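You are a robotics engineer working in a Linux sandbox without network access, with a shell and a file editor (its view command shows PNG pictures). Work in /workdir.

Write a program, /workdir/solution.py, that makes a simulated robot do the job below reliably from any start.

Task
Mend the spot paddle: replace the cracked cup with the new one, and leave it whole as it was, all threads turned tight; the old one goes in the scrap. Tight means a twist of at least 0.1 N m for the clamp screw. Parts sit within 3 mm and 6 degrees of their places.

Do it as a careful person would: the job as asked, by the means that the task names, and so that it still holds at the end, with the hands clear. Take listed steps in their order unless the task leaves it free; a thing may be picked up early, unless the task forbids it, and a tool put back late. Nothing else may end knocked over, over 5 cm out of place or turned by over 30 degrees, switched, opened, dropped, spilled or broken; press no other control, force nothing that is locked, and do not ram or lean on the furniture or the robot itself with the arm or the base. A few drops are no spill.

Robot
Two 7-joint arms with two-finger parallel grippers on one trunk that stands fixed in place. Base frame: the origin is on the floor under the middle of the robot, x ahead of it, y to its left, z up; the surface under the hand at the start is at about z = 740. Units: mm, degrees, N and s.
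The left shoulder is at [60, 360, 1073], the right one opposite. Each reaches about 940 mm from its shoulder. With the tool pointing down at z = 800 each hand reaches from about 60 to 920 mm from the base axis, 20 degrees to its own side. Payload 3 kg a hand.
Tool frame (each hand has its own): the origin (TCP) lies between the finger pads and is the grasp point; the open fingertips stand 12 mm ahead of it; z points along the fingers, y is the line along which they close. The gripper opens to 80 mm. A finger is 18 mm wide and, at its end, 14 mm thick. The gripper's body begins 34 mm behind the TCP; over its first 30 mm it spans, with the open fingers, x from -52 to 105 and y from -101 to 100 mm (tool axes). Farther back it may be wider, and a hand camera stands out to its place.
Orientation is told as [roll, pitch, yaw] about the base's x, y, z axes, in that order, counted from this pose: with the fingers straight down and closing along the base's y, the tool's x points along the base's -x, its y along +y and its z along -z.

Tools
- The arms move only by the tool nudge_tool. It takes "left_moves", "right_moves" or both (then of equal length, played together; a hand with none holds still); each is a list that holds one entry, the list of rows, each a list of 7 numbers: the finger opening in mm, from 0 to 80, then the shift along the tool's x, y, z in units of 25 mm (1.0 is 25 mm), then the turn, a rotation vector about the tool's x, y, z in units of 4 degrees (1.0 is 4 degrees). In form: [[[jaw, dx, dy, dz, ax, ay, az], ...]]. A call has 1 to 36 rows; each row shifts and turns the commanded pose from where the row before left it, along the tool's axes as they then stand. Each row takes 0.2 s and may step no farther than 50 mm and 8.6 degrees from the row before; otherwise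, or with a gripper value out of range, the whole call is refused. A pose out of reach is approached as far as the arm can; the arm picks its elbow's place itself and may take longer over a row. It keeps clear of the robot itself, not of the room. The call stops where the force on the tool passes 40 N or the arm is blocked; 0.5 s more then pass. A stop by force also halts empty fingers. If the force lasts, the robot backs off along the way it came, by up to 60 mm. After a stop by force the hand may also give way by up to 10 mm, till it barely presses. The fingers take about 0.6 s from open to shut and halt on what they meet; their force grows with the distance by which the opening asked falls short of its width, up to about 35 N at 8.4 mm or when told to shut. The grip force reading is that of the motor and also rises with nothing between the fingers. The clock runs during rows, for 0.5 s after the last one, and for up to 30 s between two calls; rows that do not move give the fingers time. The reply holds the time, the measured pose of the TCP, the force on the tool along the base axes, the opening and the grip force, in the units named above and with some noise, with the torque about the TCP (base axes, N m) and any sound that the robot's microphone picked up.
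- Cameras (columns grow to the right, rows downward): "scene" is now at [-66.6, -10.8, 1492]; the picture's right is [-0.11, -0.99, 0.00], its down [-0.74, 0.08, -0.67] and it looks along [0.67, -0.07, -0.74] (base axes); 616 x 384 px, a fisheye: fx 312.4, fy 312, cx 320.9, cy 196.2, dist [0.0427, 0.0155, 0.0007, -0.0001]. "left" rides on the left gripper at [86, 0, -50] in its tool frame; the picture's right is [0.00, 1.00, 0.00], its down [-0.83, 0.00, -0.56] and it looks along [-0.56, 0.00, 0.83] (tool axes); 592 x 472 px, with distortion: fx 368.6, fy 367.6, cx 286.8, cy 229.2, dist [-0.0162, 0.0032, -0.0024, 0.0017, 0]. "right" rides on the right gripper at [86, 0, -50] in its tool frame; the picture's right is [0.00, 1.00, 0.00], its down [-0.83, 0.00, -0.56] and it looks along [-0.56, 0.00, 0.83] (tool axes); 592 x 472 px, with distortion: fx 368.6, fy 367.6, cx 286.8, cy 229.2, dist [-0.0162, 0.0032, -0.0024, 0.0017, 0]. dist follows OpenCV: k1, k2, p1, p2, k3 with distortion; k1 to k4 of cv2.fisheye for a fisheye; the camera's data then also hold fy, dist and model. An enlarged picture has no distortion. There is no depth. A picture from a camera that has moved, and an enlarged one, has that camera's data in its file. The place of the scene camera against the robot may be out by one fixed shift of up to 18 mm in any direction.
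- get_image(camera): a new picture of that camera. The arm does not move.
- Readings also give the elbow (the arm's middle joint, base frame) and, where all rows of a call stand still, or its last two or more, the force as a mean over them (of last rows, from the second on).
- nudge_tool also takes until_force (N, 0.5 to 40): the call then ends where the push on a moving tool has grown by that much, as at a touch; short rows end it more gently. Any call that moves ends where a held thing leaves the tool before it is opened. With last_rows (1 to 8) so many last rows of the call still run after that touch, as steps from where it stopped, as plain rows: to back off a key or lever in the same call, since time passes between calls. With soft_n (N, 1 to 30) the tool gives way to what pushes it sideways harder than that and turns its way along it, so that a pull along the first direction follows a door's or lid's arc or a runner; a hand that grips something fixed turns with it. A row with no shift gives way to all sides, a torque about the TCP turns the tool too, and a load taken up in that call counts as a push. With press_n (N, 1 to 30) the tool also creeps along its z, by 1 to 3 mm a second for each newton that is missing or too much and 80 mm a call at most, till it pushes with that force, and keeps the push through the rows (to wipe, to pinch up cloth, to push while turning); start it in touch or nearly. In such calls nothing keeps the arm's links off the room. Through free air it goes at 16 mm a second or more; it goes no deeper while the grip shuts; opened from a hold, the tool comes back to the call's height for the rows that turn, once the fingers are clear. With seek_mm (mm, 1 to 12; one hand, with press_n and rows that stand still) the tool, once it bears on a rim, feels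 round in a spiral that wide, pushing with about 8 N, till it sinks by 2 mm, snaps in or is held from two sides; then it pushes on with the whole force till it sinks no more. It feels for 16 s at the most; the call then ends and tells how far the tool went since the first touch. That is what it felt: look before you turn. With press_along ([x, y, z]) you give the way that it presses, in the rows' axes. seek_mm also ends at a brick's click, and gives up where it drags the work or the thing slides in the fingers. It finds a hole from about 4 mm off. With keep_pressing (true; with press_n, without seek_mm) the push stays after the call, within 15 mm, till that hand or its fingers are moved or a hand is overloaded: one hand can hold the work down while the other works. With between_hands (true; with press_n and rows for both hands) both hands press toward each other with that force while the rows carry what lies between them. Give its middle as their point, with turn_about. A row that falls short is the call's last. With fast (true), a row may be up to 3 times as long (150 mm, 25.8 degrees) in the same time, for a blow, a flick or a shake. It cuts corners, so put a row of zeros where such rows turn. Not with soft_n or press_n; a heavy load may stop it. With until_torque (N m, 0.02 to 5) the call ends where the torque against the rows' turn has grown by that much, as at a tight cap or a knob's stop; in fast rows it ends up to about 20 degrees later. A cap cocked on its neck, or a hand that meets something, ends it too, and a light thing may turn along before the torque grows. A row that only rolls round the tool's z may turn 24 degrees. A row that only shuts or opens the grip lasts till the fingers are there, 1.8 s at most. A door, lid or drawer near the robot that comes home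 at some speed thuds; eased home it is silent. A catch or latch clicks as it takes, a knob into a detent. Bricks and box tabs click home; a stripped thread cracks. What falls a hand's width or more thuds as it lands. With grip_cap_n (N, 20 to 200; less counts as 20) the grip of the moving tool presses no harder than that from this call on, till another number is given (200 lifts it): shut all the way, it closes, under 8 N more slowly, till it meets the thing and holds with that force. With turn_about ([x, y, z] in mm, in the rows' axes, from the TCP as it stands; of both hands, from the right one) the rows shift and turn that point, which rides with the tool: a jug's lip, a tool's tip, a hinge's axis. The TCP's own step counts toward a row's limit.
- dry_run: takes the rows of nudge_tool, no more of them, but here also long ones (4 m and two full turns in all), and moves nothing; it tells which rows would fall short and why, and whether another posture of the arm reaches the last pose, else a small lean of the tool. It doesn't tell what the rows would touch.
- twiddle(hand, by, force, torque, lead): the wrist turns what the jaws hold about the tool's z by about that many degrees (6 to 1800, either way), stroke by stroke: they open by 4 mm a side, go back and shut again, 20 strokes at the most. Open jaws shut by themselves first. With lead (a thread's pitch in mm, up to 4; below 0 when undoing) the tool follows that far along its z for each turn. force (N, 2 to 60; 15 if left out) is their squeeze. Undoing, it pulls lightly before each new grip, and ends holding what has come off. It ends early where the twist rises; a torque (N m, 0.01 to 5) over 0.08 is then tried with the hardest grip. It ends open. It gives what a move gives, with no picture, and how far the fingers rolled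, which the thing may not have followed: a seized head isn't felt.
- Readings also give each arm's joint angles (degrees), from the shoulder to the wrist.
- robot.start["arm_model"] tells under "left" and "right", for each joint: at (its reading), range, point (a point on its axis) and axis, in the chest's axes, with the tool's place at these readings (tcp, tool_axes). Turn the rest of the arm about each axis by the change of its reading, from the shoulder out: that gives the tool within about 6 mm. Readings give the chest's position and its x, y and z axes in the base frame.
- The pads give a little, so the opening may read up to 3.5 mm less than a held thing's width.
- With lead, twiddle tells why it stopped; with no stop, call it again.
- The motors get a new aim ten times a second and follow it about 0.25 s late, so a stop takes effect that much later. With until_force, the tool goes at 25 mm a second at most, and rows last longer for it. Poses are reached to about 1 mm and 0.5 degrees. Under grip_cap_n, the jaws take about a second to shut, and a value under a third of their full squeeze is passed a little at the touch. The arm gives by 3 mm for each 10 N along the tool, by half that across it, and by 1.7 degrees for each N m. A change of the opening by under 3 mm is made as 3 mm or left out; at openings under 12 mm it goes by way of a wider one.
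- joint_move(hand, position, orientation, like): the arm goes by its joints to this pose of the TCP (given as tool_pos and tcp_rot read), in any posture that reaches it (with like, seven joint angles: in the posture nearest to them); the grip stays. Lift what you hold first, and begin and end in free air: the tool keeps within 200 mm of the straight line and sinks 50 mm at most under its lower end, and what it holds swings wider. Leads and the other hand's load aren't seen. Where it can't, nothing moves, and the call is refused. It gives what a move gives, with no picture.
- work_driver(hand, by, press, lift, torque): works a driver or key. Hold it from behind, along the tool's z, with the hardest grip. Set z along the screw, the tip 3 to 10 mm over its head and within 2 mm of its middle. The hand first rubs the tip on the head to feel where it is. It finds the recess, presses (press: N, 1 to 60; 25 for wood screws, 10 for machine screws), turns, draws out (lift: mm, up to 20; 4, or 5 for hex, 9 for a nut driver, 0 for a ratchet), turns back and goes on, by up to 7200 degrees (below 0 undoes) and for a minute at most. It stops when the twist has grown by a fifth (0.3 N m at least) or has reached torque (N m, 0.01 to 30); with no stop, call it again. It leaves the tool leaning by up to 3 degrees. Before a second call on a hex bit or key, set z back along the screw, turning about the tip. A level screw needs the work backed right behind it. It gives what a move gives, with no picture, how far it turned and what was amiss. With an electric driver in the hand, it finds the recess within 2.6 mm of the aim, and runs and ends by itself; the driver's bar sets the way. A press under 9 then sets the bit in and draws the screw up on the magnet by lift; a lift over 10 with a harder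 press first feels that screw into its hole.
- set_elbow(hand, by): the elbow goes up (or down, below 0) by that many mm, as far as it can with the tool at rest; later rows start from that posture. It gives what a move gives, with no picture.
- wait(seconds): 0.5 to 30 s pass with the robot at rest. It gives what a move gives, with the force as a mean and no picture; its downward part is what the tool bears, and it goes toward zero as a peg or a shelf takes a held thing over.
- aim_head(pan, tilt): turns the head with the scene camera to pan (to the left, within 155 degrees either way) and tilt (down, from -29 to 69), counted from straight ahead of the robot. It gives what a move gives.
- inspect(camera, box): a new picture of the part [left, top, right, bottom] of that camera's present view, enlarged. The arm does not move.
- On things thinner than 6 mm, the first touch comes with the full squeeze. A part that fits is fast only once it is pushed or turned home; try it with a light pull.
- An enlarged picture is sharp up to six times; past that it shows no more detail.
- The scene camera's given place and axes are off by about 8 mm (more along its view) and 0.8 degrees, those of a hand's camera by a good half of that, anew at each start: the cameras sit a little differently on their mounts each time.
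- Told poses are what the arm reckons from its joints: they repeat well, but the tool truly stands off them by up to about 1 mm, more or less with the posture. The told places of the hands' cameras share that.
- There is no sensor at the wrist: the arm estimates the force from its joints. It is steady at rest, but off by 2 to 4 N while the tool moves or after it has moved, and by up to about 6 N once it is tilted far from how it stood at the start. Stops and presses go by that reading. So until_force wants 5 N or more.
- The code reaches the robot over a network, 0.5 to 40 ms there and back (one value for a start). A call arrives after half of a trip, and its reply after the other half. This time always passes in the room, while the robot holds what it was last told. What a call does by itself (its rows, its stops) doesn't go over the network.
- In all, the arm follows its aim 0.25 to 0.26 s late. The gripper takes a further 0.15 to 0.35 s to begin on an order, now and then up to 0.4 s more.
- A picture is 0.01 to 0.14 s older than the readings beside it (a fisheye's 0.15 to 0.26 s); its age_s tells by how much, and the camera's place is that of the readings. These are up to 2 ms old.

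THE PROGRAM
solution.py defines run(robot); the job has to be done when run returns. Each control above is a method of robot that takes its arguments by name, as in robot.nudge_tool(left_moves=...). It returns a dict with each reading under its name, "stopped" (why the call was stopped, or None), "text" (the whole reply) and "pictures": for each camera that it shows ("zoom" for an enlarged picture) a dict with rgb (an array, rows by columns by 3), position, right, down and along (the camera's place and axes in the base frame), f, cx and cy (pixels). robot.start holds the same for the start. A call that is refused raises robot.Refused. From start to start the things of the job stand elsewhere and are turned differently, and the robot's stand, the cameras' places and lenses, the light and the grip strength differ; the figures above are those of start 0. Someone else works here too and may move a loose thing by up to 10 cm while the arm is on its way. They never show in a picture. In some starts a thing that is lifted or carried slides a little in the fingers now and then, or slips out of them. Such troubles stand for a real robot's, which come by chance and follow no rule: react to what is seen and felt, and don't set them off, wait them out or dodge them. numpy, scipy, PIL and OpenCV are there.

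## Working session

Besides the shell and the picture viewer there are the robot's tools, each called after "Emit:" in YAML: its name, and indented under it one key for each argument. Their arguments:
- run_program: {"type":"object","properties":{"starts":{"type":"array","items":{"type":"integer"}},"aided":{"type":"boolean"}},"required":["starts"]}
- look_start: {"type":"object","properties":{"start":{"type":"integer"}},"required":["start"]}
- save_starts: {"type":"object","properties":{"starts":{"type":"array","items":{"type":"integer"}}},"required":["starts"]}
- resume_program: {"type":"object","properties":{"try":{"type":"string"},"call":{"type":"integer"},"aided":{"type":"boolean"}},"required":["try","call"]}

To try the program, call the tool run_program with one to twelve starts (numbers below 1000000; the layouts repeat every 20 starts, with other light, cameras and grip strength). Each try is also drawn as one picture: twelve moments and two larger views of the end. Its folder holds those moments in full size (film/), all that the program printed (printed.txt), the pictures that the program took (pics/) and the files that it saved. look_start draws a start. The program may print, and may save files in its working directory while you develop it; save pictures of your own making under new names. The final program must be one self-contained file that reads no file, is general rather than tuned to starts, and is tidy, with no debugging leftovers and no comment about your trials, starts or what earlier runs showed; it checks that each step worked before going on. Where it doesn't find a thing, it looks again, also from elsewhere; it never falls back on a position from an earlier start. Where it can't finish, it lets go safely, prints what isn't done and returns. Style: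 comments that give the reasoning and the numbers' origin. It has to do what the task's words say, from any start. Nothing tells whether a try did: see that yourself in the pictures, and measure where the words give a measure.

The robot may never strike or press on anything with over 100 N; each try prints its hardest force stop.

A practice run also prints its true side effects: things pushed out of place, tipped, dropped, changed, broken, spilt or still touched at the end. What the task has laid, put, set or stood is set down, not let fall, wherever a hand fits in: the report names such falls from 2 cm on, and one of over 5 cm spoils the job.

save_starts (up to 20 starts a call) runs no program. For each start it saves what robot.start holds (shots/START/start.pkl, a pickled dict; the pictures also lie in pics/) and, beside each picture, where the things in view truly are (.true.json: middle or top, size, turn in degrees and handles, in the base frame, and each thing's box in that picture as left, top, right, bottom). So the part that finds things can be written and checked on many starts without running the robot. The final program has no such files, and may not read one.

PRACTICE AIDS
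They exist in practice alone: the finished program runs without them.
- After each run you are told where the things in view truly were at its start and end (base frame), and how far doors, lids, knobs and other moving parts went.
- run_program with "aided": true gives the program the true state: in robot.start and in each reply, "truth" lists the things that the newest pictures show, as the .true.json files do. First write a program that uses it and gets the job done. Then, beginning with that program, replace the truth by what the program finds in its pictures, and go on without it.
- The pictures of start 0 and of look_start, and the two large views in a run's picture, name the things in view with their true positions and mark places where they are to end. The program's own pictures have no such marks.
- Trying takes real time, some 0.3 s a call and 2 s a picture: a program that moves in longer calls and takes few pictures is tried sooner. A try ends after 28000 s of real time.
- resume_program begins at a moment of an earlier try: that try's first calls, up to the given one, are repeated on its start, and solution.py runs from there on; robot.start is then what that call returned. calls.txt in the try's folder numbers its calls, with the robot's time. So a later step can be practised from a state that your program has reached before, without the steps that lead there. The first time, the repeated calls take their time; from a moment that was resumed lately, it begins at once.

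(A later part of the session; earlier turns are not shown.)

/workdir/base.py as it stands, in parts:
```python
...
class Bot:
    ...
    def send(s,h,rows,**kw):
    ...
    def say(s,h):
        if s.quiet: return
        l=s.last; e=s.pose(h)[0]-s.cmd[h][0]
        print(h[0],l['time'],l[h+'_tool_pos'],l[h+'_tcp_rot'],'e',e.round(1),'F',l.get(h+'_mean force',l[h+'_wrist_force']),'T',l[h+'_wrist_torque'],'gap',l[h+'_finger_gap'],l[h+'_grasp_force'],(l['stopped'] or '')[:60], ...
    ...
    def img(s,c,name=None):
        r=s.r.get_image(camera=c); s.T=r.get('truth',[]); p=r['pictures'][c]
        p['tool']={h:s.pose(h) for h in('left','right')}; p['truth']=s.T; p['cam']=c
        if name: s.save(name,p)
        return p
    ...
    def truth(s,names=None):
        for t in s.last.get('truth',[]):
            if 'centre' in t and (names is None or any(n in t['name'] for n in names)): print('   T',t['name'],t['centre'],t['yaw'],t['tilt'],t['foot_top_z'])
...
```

```bash
cd /workdir; cat geo.py; echo ------; cat fit0.py; echo -----; cat m1.py; echo ----; cat tools.py v.py
```

```text
import numpy as np, cv2, pickle
from PIL import Image
def load(f): return pickle.load(open(f,'rb'))
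def camR(p): 
    M=np.array([p['right'],p['down'],p['along']],float).T
    u,_,v=np.linalg.svd(M); return u@v
def project(p,X):
    c=(np.asarray(X,float)-p['position'])@camR(p)
    x=c[...,0]/c[...,2]; y=c[...,1]/c[...,2]
    d=p.get('dist')
    if d is not None and p.get('model')=='fisheye':
        r=np.hypot(x,y)+1e-12; t=np.arctan(r); td=t*(1+d[0]*t**2+d[1]*t**4+d[2]*t**6+d[3]*t**8); x=x*td/r; y=y*td/r
    elif d is not None:
        r2=x*x+y*y; k=1+d[0]*r2+d[1]*r2**2+d[4]*r2**3
        x,y=x*k+2*d[2]*x*y+d[3]*(r2+2*x*x), y*k+d[2]*(r2+2*y*y)+2*d[3]*x*y
    return np.stack([p['f']*x+p['cx'],p.get('fy',p['f'])*y+p['cy']],-1)
def ortho(p,c,z,half,ppm,grid=10):
    # picture of the plane z, base x up, base y to the left
    hx,hy=half
    xs=c[0]+hx-np.arange(int(2*hx*ppm))/ppm; ys=c[1]+hy-np.arange(int(2*hy*ppm))/ppm
    X,Y=np.meshgrid(xs,ys,indexing='ij')
    uv=project(p,np.stack([X,Y,np.full_like(X,z)],-1)).astype(np.float32)
    im=cv2.remap(np.asarray(p['rgb']),uv[...,0],uv[...,1],cv2.INTER_CUBIC)
    if grid:
        ov=im.copy()
        for g in np.arange(-np.floor(hx/grid)*grid,hx,grid):
            r=int(round((hx-g)*ppm)); cv2.line(ov,(0,r),(im.shape[1],r),(255,255,0),1); cv2.putText(im,f'{g:.0f}',(0,r),0,0.35,(255,0,0));cv2.putText(ov,f'{g:.0f}',(0,r),0,0.35,(255,0,0))
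        for g in np.arange(-np.floor(hy/grid)*grid,hy,grid):
            r=int(round((hy-g)*ppm)); cv2.line(ov,(r,0),(r,im.shape[0]),(255,255,0),1); cv2.putText(im,f'{g:.0f}',(r,im.shape[0]-3),0,0.35,(255,0,0));cv2.putText(ov,f'{g:.0f}',(r,im.shape[0]-3),0,0.35,(255,0,0))
        im=cv2.addWeighted(im,.75,ov,.25,0)
    return im
------
# offline measuring tool: edge fitting with free geometry
import numpy as np, cv2, pickle
from scipy.optimize import least_squares
from scipy.spatial.transform import Rotation as Rot
from scipy.ndimage import map_coordinates
from geo import load, camR
def corrected(p,c):
    R=camR(p); return np.asarray(p['position'],float)+R@c[:3], R@Rot.from_rotvec(np.radians(c[3:6])).as_matrix()
def proj(p,c,X):
    o,R=corrected(p,c); q=(X-o)@R
    x=q[...,0]/q[...,2]; y=q[...,1]/q[...,2]; d=p.get('dist')
    if d is not None and np.any(d):
        r2=x*x+y*y; k=1+d[0]*r2+d[1]*r2**2+d[4]*r2**3
        x,y=x*k+2*d[2]*x*y+d[3]*(r2+2*x*x), y*k+d[2]*(r2+2*y*y)+2*d[3]*x*y
    return np.stack([p['f']*x+p['cx'],p.get('fy',p['f'])*y+p['cy']],-1)
def seg(a,b,n=12):
    a,b=np.array(a,float),np.array(b,float); t=(np.arange(n)+.5)/n*.9+.05
    return a+t[:,None]*(b-a), np.tile((b-a)/np.linalg.norm(b-a),(n,1))
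def rect(x0,x1,y0,y1,z,n=12): return cat([seg((x0,y0,z),(x1,y0,z),n),seg((x0,y1,z),(x1,y1,z),n),seg((x0,y0,z),(x0,y1,z),n),seg((x1,y0,z),(x1,y1,z),n)])
def circ(x,y,z,r,n=16):
    a=np.arange(n)*2*np.pi/n
    return np.stack([x+r*np.cos(a),y+r*np.sin(a),np.full(n,z)],1),np.stack([-np.sin(a),np.cos(a),0*a],1)
def verts(x0,x1,y0,y1,z0,z1,n=6): return cat([seg((x,y,z0),(x,y,z1),n) for x in(x0,x1) for y in(y0,y1)])
def cat(L): return np.concatenate([l[0] for l in L]),np.concatenate([l[1] for l in L])
def visible(o,P,boxes):
    v=np.ones(len(P),bool); d=o-P
    for b in boxes:
        lo=np.array(b[0::2])+.15; hi=np.array(b[1::2])-.15
        with np.errstate(divide='ignore',invalid='ignore'):
            t0=(lo-P)/d; t1=(hi-P)/d
        a=np.minimum(t0,t1).max(1); e=np.maximum(t0,t1).min(1)
        v&=~((a<e)&(e>0)&(a<1))
    return v
def search(p,uv,nn,rng):
    if 'g' not in p: p['g']=cv2.GaussianBlur(np.sqrt(np.asarray(p['rgb'],np.float32)+10),(0,0),0.8)
    s=np.arange(-rng-1,rng+1.01,.5); tt=np.stack([-nn[:,1],nn[:,0]],1); prof=0
    for k in(-1.5,0,1.5):
        q=(uv[:,None]+k*tt[:,None]+s[None,:,None]*nn[:,None]).astype(np.float32)
        prof=prof+cv2.remap(p['g'],q[...,0],q[...,1],cv2.INTER_LINEAR,borderMode=cv2.BORDER_REPLICATE)/3
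    g=np.linalg.norm(prof[:,2:]-prof[:,:-2],axis=2); s=s[1:-1]
    w=g*np.exp(-.5*(s/rng)**2); i=np.clip(w.argmax(1),1,len(s)-2); r=np.arange(len(i))
    a,b,c=g[r,i-1],g[r,i],g[r,i+1]
    off=np.clip(.5*(a-c)/np.minimum(a-2*b+c,-1e-6),-1,1)
    return s[i]+off*.5,b
def fit(pics,model,par,free,ranges=(6,4,2,1.2,.8),camfree=True,cams=None,minc=.12,prior=None):
    """model(par,pic)->(P,T,boxes); ranges in mm"""
    cams=cams if cams is not None else {}
    keys=sorted({p.get('cam','right') for p in pics})
    for k in keys: cams.setdefault(k,np.zeros(6))
    par=dict(par); p0=dict(par)
    for rg in ranges:
        obs=[]
        for p in pics:
            c=cams[p.get('cam','right')]; P,T,B=model(par,p); o,R=corrected(p,c)
            uv=proj(p,c,P); t=proj(p,c,P+.2*T)-uv; L=np.linalg.norm(t,axis=1); t/=L[:,None]+1e-9
            H,W=p['rgb'].shape[:2]; sc=p['f']/np.median((P-o)@R[:,2])
            ok=visible(o,P,B)&(uv[:,0]>4)&(uv[:,1]>4)&(uv[:,0]<W-5)&(uv[:,1]<H-5)&((P-o)@R[:,2]>10)
            idx=np.nonzero(ok)[0]
            if len(idx)==0: continue
            nn=np.stack([-t[idx,1],t[idx,0]],1)
            d,g=search(p,uv[idx],nn,max(1.5,rg*sc)); k=g>minc
            obs.append((p,idx[k],(uv[idx]+d[:,None]*nn)[k],nn[k],sc)); p['obs']=obs[-1][1:]; p['vis']=idx
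        def unpack(x):
            q=dict(par); q.update(zip(free,x[:len(free)])); cs=dict(cams)
            if camfree:
                for j,k in enumerate(keys): cs[k]=x[len(free)+6*j:len(free)+6*j+6]
            return q,cs
        def res(x):
            q,cs=unpack(x); out=[]
            for p,idx,uv,nn,sc in obs:
                out.append(((proj(p,cs[p.get('cam','right')],model(q,p)[0][idx])-uv)*nn).sum(1)/sc)
            out.append(np.array([(q[k]-p0[k])*.03 for k in free]))
            if camfree:
                for k in keys: out.append(cs[k]*np.array([.02]*3+[.2]*3))
            return np.concatenate(out)
        x0=np.concatenate([[par[k] for k in free]]+([cams[k] for k in keys] if camfree else []))
        r=least_squares(res,x0,loss='cauchy',f_scale=max(.15,rg/4),max_nfev=15)
        par,cams=unpack(r.x)
    print('n',len(r.fun),'med',np.median(np.abs(r.fun)).round(3),{k:round(float(par[k]),2) for k in free},{k:v.round(2).tolist() for k,v in cams.items()})
    return par,cams
def draw(p,model,par,cams):
    im=np.array(p['rgb']).copy(); c=cams[p.get('cam','right')]; P,T,B=model(par,p); o,R=corrected(p,c)
    for u in proj(p,c,P[visible(o,P,B)]):
        if np.all(np.abs(u)<2000): cv2.circle(im,(int(u[0]*16),int(u[1]*16)),12,(255,0,0),-1,cv2.LINE_AA,4)
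    return im[::-1,::-1].copy()
-----
from fit0 import *
from tools import montage
pics=[load(f'runs/003_start0/{n}.pkl') for n in 'p1 p2 p3 p4 p1z p2z p3z p4z'.split()]
def model(g,p):
    x,y=g['x'],g['y']
    L=[rect(x-g['bw'],x+g['bw'],y-g['bl'],y+g['bl'],g['bz']),
       rect(x+g['px0'],x+g['px1'],y-g['py'],y+g['py'],g['pz'],20),
       rect(x+g['kx0'],x+g['kx1'],y-g['ky'],y+g['ky'],g['kz']),
       rect(x+g['cx0'],x+g['cx1'],y-g['cy'],y+g['cy'],800),
       rect(x+g['cx0']+g['cw'],x+g['cx1']-g['cw'],y-g['cy']+g['cw'],y+g['cy']-g['cw'],800)]
    B=[(x-g['bw'],x+g['bw'],y-g['bl'],y+g['bl'],792,g['bz']),(x+g['kx0'],x+g['kx1'],y-g['ky'],y+g['ky'],756,g['kz']),(x+g['cx0'],x+g['cx1'],y-g['cy'],y+g['cy'],766,800),(x-18,x+11,y-50,y+50,789,792)]
    return (*cat(L),B)
par=dict(x=456,y=50,bw=11,bl=50,bz=806,px0=-103,px1=47,py=70,pz=754,kx0=-16,kx1=22,ky=52,kz=789,cx0=-93,cx1=-18,cy=36,cw=3)
par,cams=fit(pics,model,par,['x','y'],ranges=(4,3,2))
par,cams=fit(pics,model,par,[k for k in par if k!='bz'],ranges=(2,1.5,1.2,.8),cams=cams)
montage([draw(p,model,par,cams) for p in pics[2:]],'tmp/m.png',3)
pics=[load(f'runs/002_start0/{n}.pkl') for n in 'p4 p4z p5 p2 p1'.split()]
def model2(g,p):
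    x,y=g['x'],g['y']
    L=[rect(x-g['w'],x+g['w'],y-g['l'],y+g['l'],g['z']),circ(x,y+g['h'],g['z'],g['r']),circ(x,y-g['h'],g['z'],g['r'])]
    return (*cat(L),[])
par2,_=fit(pics,model2,dict(x=414,y=-106,w=9,l=32,h=22.5,r=3.4,z=773),'x y w l h r z'.split(),ranges=(3,2,1.2,.8),camfree=False,cams=cams)
----
import json, numpy as np, cv2, glob, sys
from PIL import Image
def montage(files, out, cols=3, scale=1.0, labels=None):
    ims=[Image.open(f).convert('RGB') if isinstance(f,str) else Image.fromarray(f) for f in files]
    w=max(i.width for i in ims); h=max(i.height for i in ims)
    w2,h2=int(w*scale),int(h*scale)
    rows=(len(ims)+cols-1)//cols
    M=np.zeros((rows*h2,cols*w2,3),np.uint8)
    for k,i in enumerate(ims):
        a=np.array(i.resize((int(i.width*scale),int(i.height*scale)),Image.LANCZOS))
        lab=labels[k] if labels else (files[k].split('/')[-1] if isinstance(files[k],str) else str(k))
        cv2.putText(a,str(lab),(4,14),cv2.FONT_HERSHEY_SIMPLEX,0.45,(255,255,0),1)
        r,c=divmod(k,cols); M[r*h2:r*h2+a.shape[0],c*w2:c*w2+a.shape[1]]=a
    Image.fromarray(M).save(out)
import sys
from tools import *
d=sorted(glob.glob('runs/*'))[-1]+'/' if sys.argv[1]=='-' else glob.glob('runs/'+sys.argv[1]+'*')[0]+'/'
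n=sys.argv[2:]
montage([np.array(Image.open(d+f'{k}.png').convert('RGB').rotate(180)) for k in n],'tmp/m.png',min(3,len(n)) if len(n)!=4 else 2,1.0,n)
```

```bash
cd /workdir; cat runs/011_start0/printed.txt | cut -c1-260; sed -n '440,520p' runs/011_start0/calls.txt | cut -c1-220
```

```text
r 496.5 [415.0, -85.2, 839.7] [-0.1, 0.1, 90.2] e [-0.   0.3 -0.3] F [-0.5, 1.2, -1.1] T [-0.22, 0.03, -0.19] gap 19.9 0.0  
r 497.9 [415.4, -86.4, 800.5] [0.0, -0.1, 90.0] e [ 0.4 -0.9  0.5] F [-0.3, 0.7, -0.2] T [0.11, 0.07, -0.04] gap 19.9 0.1  
r 499.6 [414.8, -85.6, 785.6] [0.0, -0.1, 90.1] e [-0.2 -0.1  0.1] F [-0.2, 1.5, -0.2] T [-0.13, 0.08, -0.15] gap 19.9 0.1  
r 500.6 [414.9, -85.6, 785.6] [0.0, -0.1, 89.6] e [-0.1 -0.1  0.1] F [0.27, 1.02, -0.7] T [0.03, 0.12, -0.07] gap 9.5 34.8  
r 504.1 [414.4, -85.2, 860.1] [0.0, -0.1, 89.5] e [-0.6  0.3  0.1] F [-0.5, 0.0, -2.5] T [0.15, -0.02, -0.01] gap 9.5 34.9  
r 505.8 [454.2, 86.0, 859.4] [0.1, 0.3, 130.4] e [-0.8 -0.  -0.6] F [0.9, 0.6, -0.4] T [0.02, 0.12, -0.16] gap 9.5 34.4  
r 507.4 [454.7, 86.1, 846.6] [0.1, -0.4, 129.8] e [-0.3  0.1  0.6] F [-0.9, 1.2, -0.7] T [-0.16, 0.01, -0.06] gap 9.5 34.5  
   T clamp screw [455.0, 86.0, 825.0] -28.0 0 [811.0, 838.0]
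   T clamp screw [415.0, -130.0, 763.0] -114.0 0 [750.0, 777.0]
r 510.9 [455.1, 86.3, 822.2] [-0.2, -0.1, 129.8] e [0. 0. 0.] F [-0.2, 0.9, -0.4] T [-0.21, 0.09, 0.02] gap 9.5 35.0 stopped in row 14 (right hand): the force on the tool change 
   T clamp screw [455.0, 86.0, 800.0] -32.0 0 [787.0, 814.0]
0 -111.0 [787.0, 814.0] 0 [455.4, 86.4, 822.0] [-0.7, 0.7, 0.0] 9.5 []
1 168.0 [786.0, 813.0] 0 [455.1, 85.4, 820.5] [-2.0, 0.1, -0.8] 9.5 []
2 88.0 [786.0, 813.0] 0 [455.0, 85.7, 819.5] [-1.3, 0.3, -0.7] 9.7 []
3 8.0 [786.0, 813.0] 0 [455.6, 86.2, 819.3] [-1.1, 0.3, 1.7] 9.7 []
4 -71.0 [786.0, 813.0] 0 [455.4, 86.0, 818.5] [-0.8, -0.2, -0.9] 9.7 []
5 -150.0 [786.0, 813.0] 0 [455.2, 86.2, 818.3] [0.8, 3.3, -1.1] 9.7 []
6 129.0 [785.0, 812.0] 0 [455.2, 86.2, 818.4] [-0.1, 0.5, -0.4] 9.5 []
7 48.0 [785.0, 812.0] 0 [455.0, 86.2, 818.4] [-1.5, 0.9, 1.4] 9.9 []
8 -30.0 [785.0, 812.0] 0 [455.1, 86.3, 818.3] [-1.6, 0.8, 3.5] 9.7 []
9 -111.0 [785.0, 812.0] 0 [455.2, 86.4, 818.3] [-0.5, 0.9, 2.1] 9.5 []
10 169.0 [784.0, 811.0] 0 [455.8, 86.9, 818.5] [-0.6, 2.5, 2.5] 9.7 []
11 90.0 [784.0, 811.0] 0 [455.3, 85.9, 818.3] [-3.0, 1.9, 4.0] 9.7 []
12 10.0 [784.0, 811.0] 0 [454.3, 85.2, 818.3] [-6.5, -1.8, 4.9] 9.7 []
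13 -70.0 [784.0, 811.0] 0 [454.7, 85.8, 818.3] [-3.6, 0.8, 6.1] 9.7 []
14 -149.0 [784.0, 811.0] 0 [455.1, 86.0, 818.4] [-3.8, 1.6, 7.4] 9.5 []
15 131.0 [783.0, 810.0] 0 [455.2, 86.2, 818.2] [-5.3, 0.5, 7.8] 9.5 []
16 52.0 [783.0, 810.0] 0 [454.5, 85.1, 818.5] [-4.0, 0.6, 8.5] 9.7 []
17 -24.0 [783.0, 810.0] 0 [454.5, 85.0, 818.5] [-2.0, -2.7, 8.4] 9.5 []
18 -53.0 [783.0, 810.0] 0 [455.2, 86.3, 818.5] [-0.1, -0.4, 6.6] 9.7 []
19 -59.0 [783.0, 810.0] 0 [454.3, 85.1, 818.3] [-6.7, -1.7, 9.5] 9.5 []
20 -64.0 [783.0, 810.0] 0 [454.9, 85.5, 818.3] [-7.1, -0.1, 7.4] 9.3 []
21 -69.0 [783.0, 810.0] 0 [455.1, 84.8, 818.5] [-5.5, 0.7, 6.1] 9.5 []
22 -71.0 [783.0, 810.0] 0 [455.2, 84.8, 818.0] [-3.8, 0.4, 7.4] 9.5 []
23 -74.0 [783.0, 810.0] 0 [455.4, 84.9, 818.2] [-2.7, 1.6, 6.1] 9.3 []
r 620.3 [455.5, 83.9, 855.1] [-0.1, 0.3, 129.7] e [ 0.5 -2.1 -3.6] F [0.9, 1.4, -2.6] T [-0.16, 0.18, -0.08] gap 18.4 0.1  
r 622.3 [414.7, -130.0, 840.1] [0.2, 0.0, 89.8] e [-0.3 -0.   0.1] F [-0.1, 2.5, -1.5] T [-0.26, 0.18, 0.05] gap 18.4 0.1  
r 623.9 [415.0, -128.9, 800.2] [0.2, 0.1, 89.9] e [0.  1.1 0.2] F [0.0, 1.4, 0.4] T [-0.16, 0.22, -0.02] gap 18.4 0.1  
r 625.4 [414.7, -130.5, 785.7] [-0.2, 0.1, 90.4] e [-0.3 -0.5  0.2] F [-0.6, 1.2, 0.4] T [-0.16, 0.1, -0.14] gap 18.4 0.0  
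r 626.5 [415.1, -130.3, 786.1] [-0.3, 0.1, 90.4] e [ 0.1 -0.3  0.6] F [0.16, 0.1, 0.84] T [-0.02, 0.13, -0.11] gap 8.9 35.1  
r 630.0 [414.4, -130.5, 860.9] [-0.3, 0.1, 90.4] e [-0.6 -0.5  0.9] F [1.5, 1.8, -1.7] T [-0.27, 0.25, -0.13] gap 8.9 34.6  
r 631.6 [455.9, 14.3, 860.4] [0.1, -0.4, 129.8] e [0.9 0.3 0.4] F [1.1, 0.8, -0.7] T [-0.06, 0.17, -0.2] gap 8.9 35.9  
r 633.1 [455.6, 13.4, 845.3] [-0.2, -0.1, 130.1] e [ 0.6 -0.6 -0.7] F [-0.1, -0.1, 0.0] T [0.02, 0.09, -0.05] gap 8.9 34.7  
   T clamp screw [455.0, 13.0, 823.0] -74.0 0 [809.0, 836.0]
r 636.6 [454.7, 13.5, 823.3] [0.3, 0.5, 130.1] e [0. 0. 0.] F [2.1, -0.1, -4.9] T [0.0, 0.15, -0.15] gap 8.9 34.7 stopped in row 13 (right hand): the force on the tool change 
   T clamp screw [456.0, 85.0, 796.0] -73.0 0 [783.0, 810.0]
   T clamp screw [455.0, 13.0, 800.0] -74.0 0 [787.0, 814.0]
0 -154.0 [787.0, 814.0] 0 [455.0, 13.5, 823.2] [1.0, -4.2, -1.3] 8.9 []
1 125.0 [786.0, 814.0] 0 [455.0, 13.4, 823.0] [-1.3, -0.9, 0.0] 9.1 []
2 45.0 [786.0, 813.0] 0 [455.2, 13.6, 820.8] [-0.7, -2.5, 1.2] 9.7 []
3 -34.0 [786.0, 813.0] 0 [455.3, 13.7, 820.3] [1.2, 1.1, -1.5] 9.7 []
4 -113.0 [786.0, 813.0] 0 [455.5, 14.0, 820.5] [-1.6, 1.5, -1.0] 9.5 []
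5 166.0 [786.0, 813.0] 0 [455.4, 13.8, 819.6] [0.4, -2.7, -1.1] 9.5 []
6 87.0 [785.0, 812.0] 0 [455.3, 13.6, 820.3] [2.1, -0.1, 0.9] 9.7 []
7 6.0 [785.0, 812.0] 0 [455.0, 13.4, 819.0] [3.6, 1.0, -1.3] 9.7 []
8 -75.0 [785.0, 812.0] 0 [455.4, 13.9, 818.9] [2.0, 0.5, -0.3] 9.7 []
9 -155.0 [785.0, 812.0] 0 [454.9, 13.4, 819.0] [4.3, -2.9, -1.7] 9.5 []
10 133.0 [785.0, 812.0] 0 [451.2, 13.5, 818.3] [-8.7, -1.9, 0.0] 9.7 []
11 161.0 [784.0, 811.0] 0 [449.0, 6.5, 818.5] [-10.6, -9.9, 4.5] 15.8 []
12 175.0 [784.0, 812.0] 1 [449.0, 5.4, 818.8] [4.6, -5.0, -2.1] 9.5 []
13 179.0 [786.0, 814.0] 4 [445.8, 13.8, 820.9] [-0.9, 15.4, 2.0] 0.0 []
14 77.0 [785.0, 813.0] 3 [447.0, 12.8, 820.5] [-0.8, 14.9, 1.5] 0.0 []
15 26.0 [785.0, 812.0] 3 [447.1, 12.5, 820.4] [2.0, 11.3, 3.9] 0.0 []
16 -58.0 [784.0, 811.0] 0 [456.4, 15.7, 818.3] [2.1, 4.2, 4.9] 0.0 []
17 -77.0 [784.0, 811.0] 1 [458.5, 12.9, 818.8] [4.8, 3.8, 3.3] 0.0 []
18 -94.0 [784.0, 811.0] 1 [458.3, 13.2, 819.0] [4.8, 1.8, 2.4] 0.0 []
19 -113.0 [784.0, 811.0] 0 [459.2, 12.8, 818.8] [5.2, 3.7, 1.3] 0.0 []
20 -127.0 [784.0, 811.0] 1 [458.7, 13.2, 818.7] [4.5, 0.7, 3.5] 0.0 []
21 -138.0 [784.0, 811.0] 1 [457.8, 13.8, 818.8] [5.1, 1.5, 2.5] 0.0 []
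22 -147.0 [784.0, 811.0] 1 [457.6, 13.4, 818.8] [5.6, 2.5, 3.5] 0.0 []
23 160.0 [783.0, 810.0] 0 [458.4, 13.5, 818.6] [4.4, 3.4, 2.7] 0.0 []
r 754.1 [456.1, 12.4, 856.8] [0.0, 0.0, 129.7] e [ 1.1 -1.6 -1.9] F [-0.3, 0.2, -2.2] T [-0.09, -0.02, -0.08] gap 18.1 0.0  
r 758.2 [448.6, -399.4, 1000.6] [-0.2, -0.1, -0.4] e [-1.4  0.6  0.6] F [0.0, 1.7, -1.7] T [-0.22, 0.11, -0.14] gap 18.1 0.0  
l 761.3 [482.3, 240.0, 849.4] [-0.1, 0.2, -90.0] e [-0.7  2.  -0.6] F [-1.3, -2.6, 0.5] T [0.45, -0.26, -0.01] gap 35.0 0.0  
l 763.3 [482.4, 237.6, 784.7] [0.0, -0.1, -89.9] e [-0.6 -0.4 -0.3] F [1.8, -0.7, 0.2] T [0.24, -0.07, 0.23] gap 35.0 0.1  
l 764.8 [483.3, 238.0, 779.3] [1.2, 0.1, -89.9] e [ 0.3 -0.   9.3] F [-4.7, 3.6, 21.9] T [0.34, -0.66, 0.23] gap 34.2 0.0  
l 766.2 [483.3, 238.2, 771.4] [0.2, 0.0, -89.8] e [0.3 0.2 1.4] F [-2.15, 1.23, 10.82] T [0.18, 0.01, -0.01] gap 0.0 25.9  
l 768.4 [483.5, 238.3, 850.9] [0.1, -0.1, -89.9] e [0.5 0.3 0.9] F [0.3, -0.6, 1.2] T [-0.03, -0.35, -0.12] gap 0.0 25.5  
l 770.0 [454.0, 49.6, 849.9] [-0.1, 0.3, -90.2] e [-1.  -0.4 -0.1] F [1.1, -1.6, 0.4] T [0.28, 0.19, -0.14] gap 0.0 26.1  
l 771.5 [454.7, 49.8, 832.3] [-0.2, -0.4, -89.8] e [-0.3 -0.2  0.3] F [0.7, -0.2, 1.2] T [0.06, 0.01, 0.09] gap 0.0 26.1  
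   T screw cover [490.0, 245.0, 754.0] -74.0 180 [748.0, 760.0]
l 772.5 [454.9, 50.1, 831.2] [-0.2, -0.3, -89.8] e [-0.1  0.1  0.2] F [1.1, 0.7, 0.8] T [0.0, 0.04, 0.07] gap 0.0 26.3  
   T screw cover [490.0, 245.0, 754.0] -74.0 180 [748.0, 760.0]
l 773.2 [454.8, 50.0, 830.5] [-0.2, -0.3, -89.8] e [-0.2  0.   0.5] F [0.8, -0.4, -0.2] T [0.15, 0.04, 0.04] gap 0.0 26.3  
   T screw cover [490.0, 245.0, 754.0] -74.0 180 [748.0, 760.0]
l 774.0 [454.8, 50.0, 829.2] [-0.2, -0.3, -89.8] e [-0.2  0.   0.2] F [0.3, -0.8, -1.4] T [0.2, -0.04, 0.03] gap 0.0 25.7  
   T screw cover [490.0, 245.0, 754.0] -74.0 180 [748.0, 760.0]
l 774.7 [454.8, 50.0, 828.3] [-0.2, -0.3, -89.8] e [-0.2  0.   0.3] F [-0.2, -0.2, 0.2] T [0.2, -0.07, 0.07] gap 0.0 26.1  
   T screw cover [490.0, 245.0, 754.0] -74.0 180 [748.0, 760.0]
l 775.4 [454.8, 49.9, 827.3] [-0.2, -0.3, -89.8] e [-0.2 -0.1  0.3] F [1.3, 0.2, 0.7] T [0.16, 0.04, 0.05] gap 0.0 25.8  
   T screw cover [490.0, 245.0, 754.0] -74.0 180 [748.0, 760.0]
l 776.2 [454.8, 50.3, 826.1] [-0.2, -0.3, -89.8] e [-0.2  0.3  0.1] F [-0.1, -0.4, 2.0] T [0.21, -0.11, -0.09] gap 0.0 25.9  
   T screw cover [490.0, 245.0, 754.0] -74.0 180 [748.0, 760.0]
l 776.9 [454.9, 50.1, 825.0] [-0.2, -0.3, -89.8] e [-0.1  0.1  0. ] F [0.5, 0.2, 1.5] T [0.19, -0.08, -0.06] gap 0.0 26.0  
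   T screw cover [490.0, 245.0, 754.0] -74.0 180 [748.0, 760.0]
l 777.6 [454.8, 50.2, 824.1] [-0.2, -0.3, -89.8] e [-0.2  0.2  0.1] F [0.8, -0.5, 1.2] T [0.19, -0.08, -0.08] gap 0.0 26.0  
   T screw cover [490.0, 245.0, 754.0] -74.0 180 [748.0, 760.0]
l 778.4 [454.8, 50.0, 823.1] [-0.2, -0.3, -89.8] e [-0.2  0.   0.1] F [-0.8, -0.7, 1.2] T [0.2, -0.23, -0.04] gap 0.0 26.1  
   T screw cover [490.0, 245.0, 754.0] -74.0 180 [748.0, 760.0]
l 779.1 [455.9, 49.9, 822.1] [-0.2, -0.3, -89.8] e [ 0.9 -0.1  0.1] F [-0.3, -2.1, -0.5] T [0.34, -0.12, -0.03] gap 0.0 25.9  
   T screw cover [490.0, 245.0, 754.0] -74.0 180 [748.0, 760.0]
l 779.8 [455.7, 49.9, 821.0] [-0.2, -0.3, -89.8] e [ 0.7 -0.1  0. ] F [0.6, -1.9, -0.8] T [0.36, 0.01, 0.03] gap 0.0 25.4  
   T screw cover [490.0, 245.0, 754.0] -74.0 180 [748.0, 760.0]
l 780.6 [455.9, 49.8, 820.2] [-0.2, -0.4, -89.8] e [ 0.9 -0.2  0.2] F [-1.2, -0.2, 1.0] T [0.14, -0.14, 0.01] gap 0.0 25.2  
   T screw cover [490.0, 245.0, 754.0] -74.0 180 [748.0, 760.0]
l 781.3 [454.6, 50.1, 819.2] [-0.2, -0.3, -89.8] e [-0.4  0.1  0.2] F [0.2, -0.1, 0.6] T [0.12, 0.0, -0.03] gap 0.0 25.9  
   T screw cover [490.0, 245.0, 754.0] -74.0 180 [748.0, 760.0]
l 782.0 [454.8, 50.1, 818.0] [-0.2, -0.3, -89.8] e [-0.2  0.1  0. ] F [-0.6, -1.2, 0.3] T [0.22, -0.13, 0.0] gap 0.0 25.9  
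   T screw cover [490.0, 245.0, 754.0] -74.0 180 [748.0, 760.0]
l 782.8 [454.8, 49.9, 817.0] [-0.2, -0.3, -89.8] e [-0.2 -0.1  0. ] F [-0.1, -1.1, -0.4] T [0.14, -0.08, 0.01] gap 0.0 26.0  
   T screw cover [490.0, 245.0, 754.0] -74.0 180 [748.0, 760.0]
l 783.5 [454.7, 49.9, 816.2] [-0.2, -0.3, -89.8] e [-0.3 -0.1  0.2] F [-1.0, -0.6, 0.6] T [0.12, -0.18, 0.02] gap 0.0 25.4  
   T screw cover [490.0, 245.0, 754.0] -74.0 180 [748.0, 760.0]
l 784.2 [454.5, 49.7, 815.2] [-0.2, -0.3, -89.8] e [-0.5 -0.3  0.2] F [0.8, -1.0, 0.7] T [0.15, 0.01, 0.05] gap 0.0 25.8  
   T screw cover [490.0, 245.0, 754.0] -74.0 180 [748.0, 760.0]
l 785.0 [455.6, 49.6, 814.1] [-0.2, -0.3, -89.8] e [ 0.6 -0.4  0.1] F [0.6, -1.5, -0.5] T [0.15, -0.05, 0.02] gap 0.0 25.6  
   T screw cover [490.0, 245.0, 754.0] -74.0 180 [748.0, 760.0]
l 785.7 [455.7, 50.7, 812.9] [-0.2, -0.3, -89.8] e [ 0.7  0.7 -0.1] F [0.1, -0.8, 0.3] T [0.07, -0.16, 0.02] gap 0.0 25.3  
   T screw cover [490.0, 245.0, 754.0] -74.0 180 [748.0, 760.0]
l 786.5 [455.8, 50.5, 812.0] [-0.2, -0.3, -89.8] e [0.8 0.5 0. ] F [0.5, -0.4, 0.6] T [0.02, -0.11, 0.09] gap 0.0 25.5  
   T screw cover [490.0, 245.0, 754.0] -74.0 180 [748.0, 760.0]
l 787.6 [455.8, 50.5, 812.0] [-0.2, -0.3, -89.8] e [0.8 0.5 0. ] F [0.5, -0.43, 0.54] T [0.02, -0.13, 0.08] gap 34.0 0.1  
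l 789.3 [454.9, 49.5, 872.1] [-0.2, -0.3, -89.8] e [-0.1 -0.5  0.1] F [0.9, -0.6, 0.2] T [0.08, 0.11, -0.21] gap 34.0 0.0  
   T new cup [471.0, -56.0, 783.0] 57.0 0 [766.0, 800.0]
   T rubber pad strip [437.0, -33.0, 794.0] 56.0 0 [792.0, 797.0]
   T clamp bar [437.0, -33.0, 801.0] 56.0 0 [797.0, 806.0]
   T clamp screw [416.0, -63.0, 796.0] 73.0 0 [783.0, 810.0]
   T clamp screw [457.0, -4.0, 797.0] 152.0 0 [783.0, 810.0]
   T screw cover [490.0, 245.0, 754.0] -74.0 180 [748.0, 760.0]
   T cracked cup [700.0, -34.0, 769.0] -72.0 0 [752.0, 786.0]
   T paddle carrier [460.0, -49.0, 780.0] 55.0 0 [748.0, 811.0]
   T spot paddle board [582.0, 75.0, 756.0] -73.0 0 [740.0, 773.0]
   T red scrap tray [692.0, -44.0, 760.0] -75.0 0 [748.0, 773.0]
   T cross screwdriver [584.0, -194.0, 763.0] 14.0 0 [748.0, 779.0]
   T spot paddle leaflet [870.0, 115.0, 873.0] -70.0 0 [740.0, 1005.0]
440 609.6 s nudge_tool
441 611.6 s nudge_tool
442 614.0 s nudge_tool
443 614.8 s nudge_tool
444 616.5 s nudge_tool
445 618.9 s nudge_tool
446 619.6 s nudge_tool
447 620.3 s nudge_tool
448 622.3 s nudge_tool
449 622.3 s get_image
450 623.9 s nudge_tool
451 625.4 s nudge_tool
452 626.5 s nudge_tool
453 630.0 s nudge_tool
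454 631.6 s nudge_tool
455 633.1 s nudge_tool
456 633.2 s get_image
457 636.6 s nudge_tool
458 638.1 s nudge_tool
459 639.9 s nudge_tool
460 640.6 s nudge_tool
461 642.5 s nudge_tool
462 644.6 s nudge_tool
463 645.3 s nudge_tool
464 647.3 s nudge_tool
465 649.5 s nudge_tool
466 652.2 s nudge_tool
467 655.0 s nudge_tool
468 657.1 s nudge_tool
469 659.1 s nudge_tool
470 661.0 s nudge_tool
471 663.0 s nudge_tool
472 663.8 s nudge_tool
473 665.7 s nudge_tool
474 667.7 s nudge_tool
475 669.4 s nudge_tool
476 671.3 s nudge_tool
477 673.3 s nudge_tool
478 675.0 s nudge_tool
479 676.9 s nudge_tool
480 678.8 s nudge_tool
481 680.8 s nudge_tool
482 683.1 s nudge_tool
483 685.2 s nudge_tool
484 686.3 s nudge_tool
485 688.1 s nudge_tool
486 691.8 s nudge_tool
487 694.0 s nudge_tool
488 696.1 s nudge_tool
489 698.9 s nudge_tool
490 700.8 s nudge_tool
491 703.6 s nudge_tool
492 705.5 s nudge_tool
493 708.3 s nudge_tool
494 709.5 s nudge_tool
495 711.4 s nudge_tool
496 713.8 s nudge_tool
497 714.5 s nudge_tool
498 716.4 s nudge_tool
499 719.0 s nudge_tool
500 719.7 s nudge_tool
501 721.7 s nudge_tool
502 724.4 s nudge_tool
503 725.2 s nudge_tool
504 727.3 s nudge_tool
505 729.7 s nudge_tool
506 730.4 s nudge_tool
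507 732.3 s nudge_tool
508 735.5 s nudge_tool
509 736.3 s nudge_tool
510 737.0 s nudge_tool
511 738.9 s nudge_tool
512 741.7 s nudge_tool
513 742.4 s nudge_tool
514 744.4 s nudge_tool
515 747.3 s nudge_tool
516 748.0 s nudge_tool
517 749.9 s nudge_tool
518 752.7 s nudge_tool
519 753.4 s nudge_tool
520 754.1 s nudge_tool
```

View /workdir/start0/pics/000_scene.png

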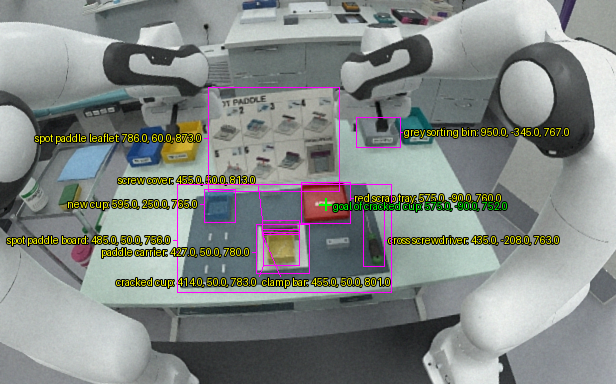

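```bash
cd /workdir; cat > ex.py <<'EOF'
def run(robot):
    b=Bot(robot); h='right'
    def T():
        b.img('scene')
        print('   ',[(t['name'][-8:],t['centre'],t['yaw']) for t in b.T if any(k in t['name'] for k in('board','carrier','clamp screw','tray'))])
    b.say(h); T()
    for i in range(3):
        b.send(h,[[0,0,0,0,0,0,0]]); T()
        for k in range(2): b.send(h,[[0,0,0,0.055/25,0,0,5]]*2); T()
        b.send(h,[[18,0,0,0,0,0,0]]); T()
        for k in range(2): b.send(h,[[18,0,0,0,0,0,-5]]*2); T()
    b.img('scene','s'); b.img(h,'r')
EOF
cat base.py ex.py > solution.py
```

```text
(no output)
```

Emit:
resume_program:
  try: "011_start0"
  call: 480
  aided: true

```text
start 0: the program ran to its end; ended at 697 s after 39 calls; force stops 0; side effects: spotp clamp is still touched; picture: runs/012_start0/film.png
truly, at the start (base frame, mm): new cup middle [595.0, 250.0, 765.0], turned -90.0 degrees; clamp bar middle [455.0, 50.0, 801.0], turned -90.0 degrees; screw cover middle [455.0, 50.0, 813.0], turned -90.0 degrees; cracked cup middle [414.0, 50.0, 783.0], turned -90.0 degrees; scrap top [575.0, -90.0, 752.0], turned -90.0 degrees; red scrap tray middle [575.0, -90.0, 760.0], turned -90.0 degrees; cross screwdriver middle [435.0, -208.0, 763.0], turned 0.0 degrees; spot paddle leaflet middle [786.0, 60.0, 873.0], turned -86.0 degrees; spot paddle board middle [485.0, 50.0, 756.0], turned -90.0 degrees; paddle carrier middle [427.0, 50.0, 780.0], turned -90.0 degrees; grey sorting bin middle [950.0, -345.0, 767.0], turned -90.0 degrees
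truly, at the end (base frame, mm): new cup middle [415.0, 48.0, 783.0], turned -89.0 degrees; rubber pad strip middle [455.0, 48.0, 794.0], turned -89.0 degrees; clamp bar middle [455.0, 48.0, 801.0], turned -89.0 degrees; clamp screw middle [456.0, 85.0, 796.0], turned -72.0 degrees; clamp screw middle [455.0, 13.0, 798.0], turned -35.0 degrees; screw cover middle [483.0, 238.0, 762.0], turned -90.0 degrees; cracked cup middle [575.0, -90.0, 769.0], turned -90.0 degrees; scrap top [575.0, -90.0, 752.0], turned -90.0 degrees; paddle carrier middle [427.0, 49.0, 780.0], turned -91.0 degrees; spot paddle board middle [485.0, 50.0, 756.0], turned -90.0 degrees; red scrap tray middle [575.0, -90.0, 760.0], turned -90.0 degrees; cross screwdriver middle [435.0, -208.0, 763.0], turned 0.0 degrees; spot paddle leaflet middle [786.0, 60.0, 873.0], turned -86.0 degrees
1.0), ('le board', [485.0, 50.0, 756.0], -90.0), ('rap tray', [575.0, -90.0, 760.0], -90.0)]
r 689.6 [454.0, 14.0, 818.4] [-0.1, 0.1, 130.2] e [-0.9  0.2  0.4] F [-1.8, 1.2, 2.0] T [-0.08, -0.02, -0.19] gap 17.7 0.1  
    [('mp screw', [456.0, 85.0, 796.0], -73.0), ('mp screw', [455.0, 13.0, 798.0], 45.0), (' carrier', [427.0, 49.0, 780.0], -91.0), ('le board', [485.0, 50.0, 756.0], -90.0), ('rap tray', [575.0, -90.0, 760.0], -90.0)]
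r 690.8 [454.0, 13.6, 818.3] [0.0, 0.1, 129.9] e [-0.9 -0.2  0.3] F [-3.29, -0.61, 3.41] T [-0.03, 0.15, -0.14] gap 9.7 35.4  
    [('mp screw', [456.0, 85.0, 796.0], -73.0), ('mp screw', [455.0, 13.0, 798.0], 45.0), (' carrier', [427.0, 49.0, 780.0], -91.0), ('le board', [485.0, 50.0, 756.0], -90.0), ('rap tray', [575.0, -90.0, 760.0], -90.0)]
r 691.8 [454.8, 13.9, 818.3] [0.0, 0.1, 89.7] e [-0.1  0.1  0.4] F [-1.1, 0.6, 2.2] T [0.07, 0.06, -0.01] gap 9.7 35.1  
    [('mp screw', [456.0, 85.0, 796.0], -73.0), ('mp screw', [455.0, 13.0, 798.0], 5.0), (' carrier', [427.0, 49.0, 780.0], -91.0), ('le board', [485.0, 50.0, 756.0], -90.0), ('rap tray', [575.0, -90.0, 760.0], -90.0)]
r 692.7 [455.5, 13.7, 818.1] [-0.1, 0.0, 49.2] e [ 0.6 -0.1  0.4] F [1.9, 1.1, 2.5] T [0.01, 0.08, -0.05] gap 9.7 35.5  
    [('mp screw', [456.0, 85.0, 796.0], -73.0), ('mp screw', [455.0, 13.0, 798.0], -35.0), (' carrier', [427.0, 49.0, 780.0], -91.0), ('le board', [485.0, 50.0, 756.0], -90.0), ('rap tray', [575.0, -90.0, 760.0], -90.0)]
r 694.8 [455.5, 13.7, 818.1] [-0.1, 0.0, 49.0] e [ 0.6 -0.1  0.4] F [-0.2, 0.92, -0.14] T [0.0, 0.06, -0.08] gap 17.7 0.0  
    [('mp screw', [456.0, 85.0, 796.0], -72.0), ('mp screw', [455.0, 13.0, 798.0], -35.0), (' carrier', [427.0, 49.0, 780.0], -91.0), ('le board', [485.0, 50.0, 756.0], -90.0), ('rap tray', [575.0, -90.0, 760.0], -90.0)]
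r 695.8 [454.2, 14.7, 818.2] [-0.3, 0.0, 90.2] e [-0.7  0.9  0.5] F [-1.3, 0.0, 2.5] T [0.09, 0.09, -0.15] gap 17.7 0.2  
    [('mp screw', [456.0, 85.0, 796.0], -72.0), ('mp screw', [455.0, 13.0, 798.0], -35.0), (' carrier', [427.0, 49.0, 780.0], -91.0), ('le board', [485.0, 50.0, 756.0], -90.0), ('rap tray', [575.0, -90.0, 760.0], -90.0)]
r 696.8 [454.1, 14.4, 818.2] [-0.2, 0.2, 130.1] e [-0.8  0.6  0.5] F [-1.4, 2.9, 2.7] T [-0.24, 0.11, -0.01] gap 17.7 0.2  
    [('mp screw', [456.0, 85.0, 796.0], -72.0), ('mp screw', [455.0, 13.0, 798.0], -35.0), (' carrier', [427.0, 49.0, 780.0], -91.0), ('le board', [485.0, 50.0, 756.0], -90.0), ('rap tray', [575.0, -90.0, 760.0], -90.0)]
```

```bash
cd /workdir; cat > ex.py <<'EOF'
def run(robot):
    b=Bot(robot); h='right'
    def T():
        b.img('scene')
        print('   ',[(t['name'][-8:],t['centre'],t['yaw']) for t in b.T if any(k in t['name'] for k in('board','carrier','clamp screw','tray'))])
    b.say(h)
    print(b.last['right_joint angles'])
    for i in range(3):
        l=b.send(h,[[0,0,0,0,0,0,0]]+[[0,0,0,0.055/25,0,0,5]]*4); print(l['right_joint angles'], l['stopped']); b.truth(['screw','board','carrier'])
        l=b.send(h,[[18,0,0,0,0,0,0]]+[[18,0,0,0,0,0,-5]]*4); print(l['right_joint angles'], l['stopped']); b.truth(['screw','board','carrier'])
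    T()
    b.img('scene','s'); b.img(h,'r')
EOF
cat base.py ex.py > solution.py
```

```text
(no output)
```

Emit:
resume_program:
  try: "011_start0"
  call: 480
  aided: true

```text
start 0: the program ran to its end; ended at 690 s after 9 calls; force stops 0; side effects: spotp clamp is still touched; picture: runs/013_start0/film.png
truly, at the start (base frame, mm): new cup middle [595.0, 250.0, 765.0], turned -90.0 degrees; clamp bar middle [455.0, 50.0, 801.0], turned -90.0 degrees; screw cover middle [455.0, 50.0, 813.0], turned -90.0 degrees; cracked cup middle [414.0, 50.0, 783.0], turned -90.0 degrees; scrap top [575.0, -90.0, 752.0], turned -90.0 degrees; red scrap tray middle [575.0, -90.0, 760.0], turned -90.0 degrees; cross screwdriver middle [435.0, -208.0, 763.0], turned 0.0 degrees; spot paddle leaflet middle [786.0, 60.0, 873.0], turned -86.0 degrees; spot paddle board middle [485.0, 50.0, 756.0], turned -90.0 degrees; paddle carrier middle [427.0, 50.0, 780.0], turned -90.0 degrees; grey sorting bin middle [950.0, -345.0, 767.0], turned -90.0 degrees
truly, at the end (base frame, mm): new cup middle [415.0, 48.0, 783.0], turned -89.0 degrees; rubber pad strip middle [455.0, 48.0, 794.0], turned -89.0 degrees; clamp bar middle [455.0, 48.0, 801.0], turned -89.0 degrees; clamp screw middle [455.0, 13.0, 798.0], turned -34.0 degrees; screw cover middle [483.0, 238.0, 762.0], turned -90.0 degrees; cracked cup middle [575.0, -90.0, 769.0], turned -90.0 degrees; paddle carrier middle [427.0, 49.0, 780.0], turned -91.0 degrees; spot paddle board middle [485.0, 50.0, 756.0], turned -90.0 degrees; red scrap tray middle [575.0, -90.0, 760.0], turned -90.0 degrees; cross screwdriver middle [435.0, -208.0, 763.0], turned 0.0 degrees; spot paddle leaflet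 middle [786.0, 60.0, 873.0], turned -86.0 degrees
  T cross screwdriver [435.0, -208.0, 763.0] 0.0 0 [748.0, 779.0]
r 683.0 [455.5, 13.7, 818.1] [-0.1, -0.1, 49.2] e [ 0.6 -0.1  0.1] F [2.2, 0.0, 2.0] T [0.03, 0.0, -0.02] gap 9.7 34.7  
[16.3, 27.1, 25.3, 127.3, -23.2, 29.8, 10.4] None
   T clamp screw [456.0, 85.0, 796.0] -73.0 0 [783.0, 810.0]
   T clamp screw [455.0, 13.0, 798.0] 45.0 0 [784.0, 811.0]
   T screw cover [483.0, 238.0, 762.0] -90.0 0 [756.0, 768.0]
   T paddle carrier [427.0, 49.0, 780.0] -91.0 0 [748.0, 811.0]
   T spot paddle board [485.0, 50.0, 756.0] -90.0 0 [740.0, 773.0]
   T cross screwdriver [435.0, -208.0, 763.0] 0.0 0 [748.0, 779.0]
r 685.4 [454.6, 14.2, 818.3] [0.0, 0.1, 130.0] e [-0.3  0.4  0.3] F [0.6, 0.7, 2.1] T [-0.16, 0.12, -0.04] gap 17.9 0.1  
[2.0, 31.9, 39.3, 126.1, -37.1, 33.9, -61.1] None
   T clamp screw [456.0, 85.0, 796.0] -73.0 0 [783.0, 810.0]
   T clamp screw [455.0, 13.0, 798.0] 45.0 0 [784.0, 811.0]
   T screw cover [483.0, 238.0, 762.0] -90.0 0 [756.0, 768.0]
   T paddle carrier [427.0, 49.0, 780.0] -91.0 0 [748.0, 811.0]
   T spot paddle board [485.0, 50.0, 756.0] -90.0 0 [740.0, 773.0]
   T cross screwdriver [435.0, -208.0, 763.0] 0.0 0 [748.0, 779.0]
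r 687.3 [455.6, 14.0, 818.1] [-0.1, 0.0, 49.4] e [0.7 0.2 0.4] F [0.9, 0.6, 3.1] T [-0.14, -0.08, -0.04] gap 9.5 35.4  
[17.4, 26.9, 24.3, 127.3, -22.2, 29.8, 9.4] None
   T clamp screw [456.0, 85.0, 796.0] -73.0 0 [783.0, 810.0]
   T clamp screw [455.0, 13.0, 798.0] -33.0 0 [784.0, 811.0]
   T screw cover [483.0, 238.0, 762.0] -90.0 0 [756.0, 768.0]
   T paddle carrier [427.0, 49.0, 780.0] -91.0 0 [748.0, 811.0]
   T spot paddle board [485.0, 50.0, 756.0] -90.0 0 [740.0, 773.0]
   T cross screwdriver [435.0, -208.0, 763.0] 0.0 0 [748.0, 779.0]
r 689.7 [454.7, 13.8, 818.3] [0.0, -0.1, 130.2] e [-0.2  0.   0.6] F [-1.3, -0.1, 1.1] T [-0.06, 0.02, -0.16] gap 17.5 0.1  
[2.7, 31.5, 38.5, 126.2, -35.9, 33.5, -62.2] None
   T clamp screw [456.0, 85.0, 796.0] -72.0 0 [783.0, 810.0]
   T clamp screw [455.0, 13.0, 798.0] -34.0 0 [784.0, 811.0]
   T screw cover [483.0, 238.0, 762.0] -90.0 0 [756.0, 768.0]
   T paddle carrier [427.0, 49.0, 780.0] -91.0 0 [748.0, 811.0]
   T spot paddle board [485.0, 50.0, 756.0] -90.0 0 [740.0, 773.0]
   T cross screwdriver [435.0, -208.0, 763.0] 0.0 0 [748.0, 779.0]
    [('mp screw', [456.0, 85.0, 796.0], -72.0), ('mp screw', [455.0, 13.0, 798.0], -34.0), (' carrier', [427.0, 49.0, 780.0], -91.0), ('le board', [485.0, 50.0, 756.0], -90.0), ('rap tray', [575.0, -90.0, 760.0], -90.0)]
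```

```bash
cd /workdir; ls runs/011_start0 runs/011_start0/film; cat runs/011_start0/*.txt | grep -v nudge_tool | tail -5 | cut -c1-300
```

```text
runs/011_start0:
c1.pkl
c1.png
c2.pkl
c2.png
calls.txt
film
film.png
i14.pkl
i14.png
i86.pkl
i86.png
pics
printed.txt
solution.py

runs/011_start0/film:
00_380s.png
01_400s.png
02_447s.png
03_472s.png
04_498s.png
05_525s.png
06_585s.png
07_616s.png
08_650s.png
09_685s.png
10_761s.png
11_789s.png
   T paddle carrier [460.0, -49.0, 780.0] 55.0 0 [748.0, 811.0]
   T spot paddle board [582.0, 75.0, 756.0] -73.0 0 [740.0, 773.0]
   T red scrap tray [692.0, -44.0, 760.0] -75.0 0 [748.0, 773.0]
   T cross screwdriver [584.0, -194.0, 763.0] 14.0 0 [748.0, 779.0]
   T spot paddle leaflet [870.0, 115.0, 873.0] -70.0 0 [740.0, 1005.0]
```

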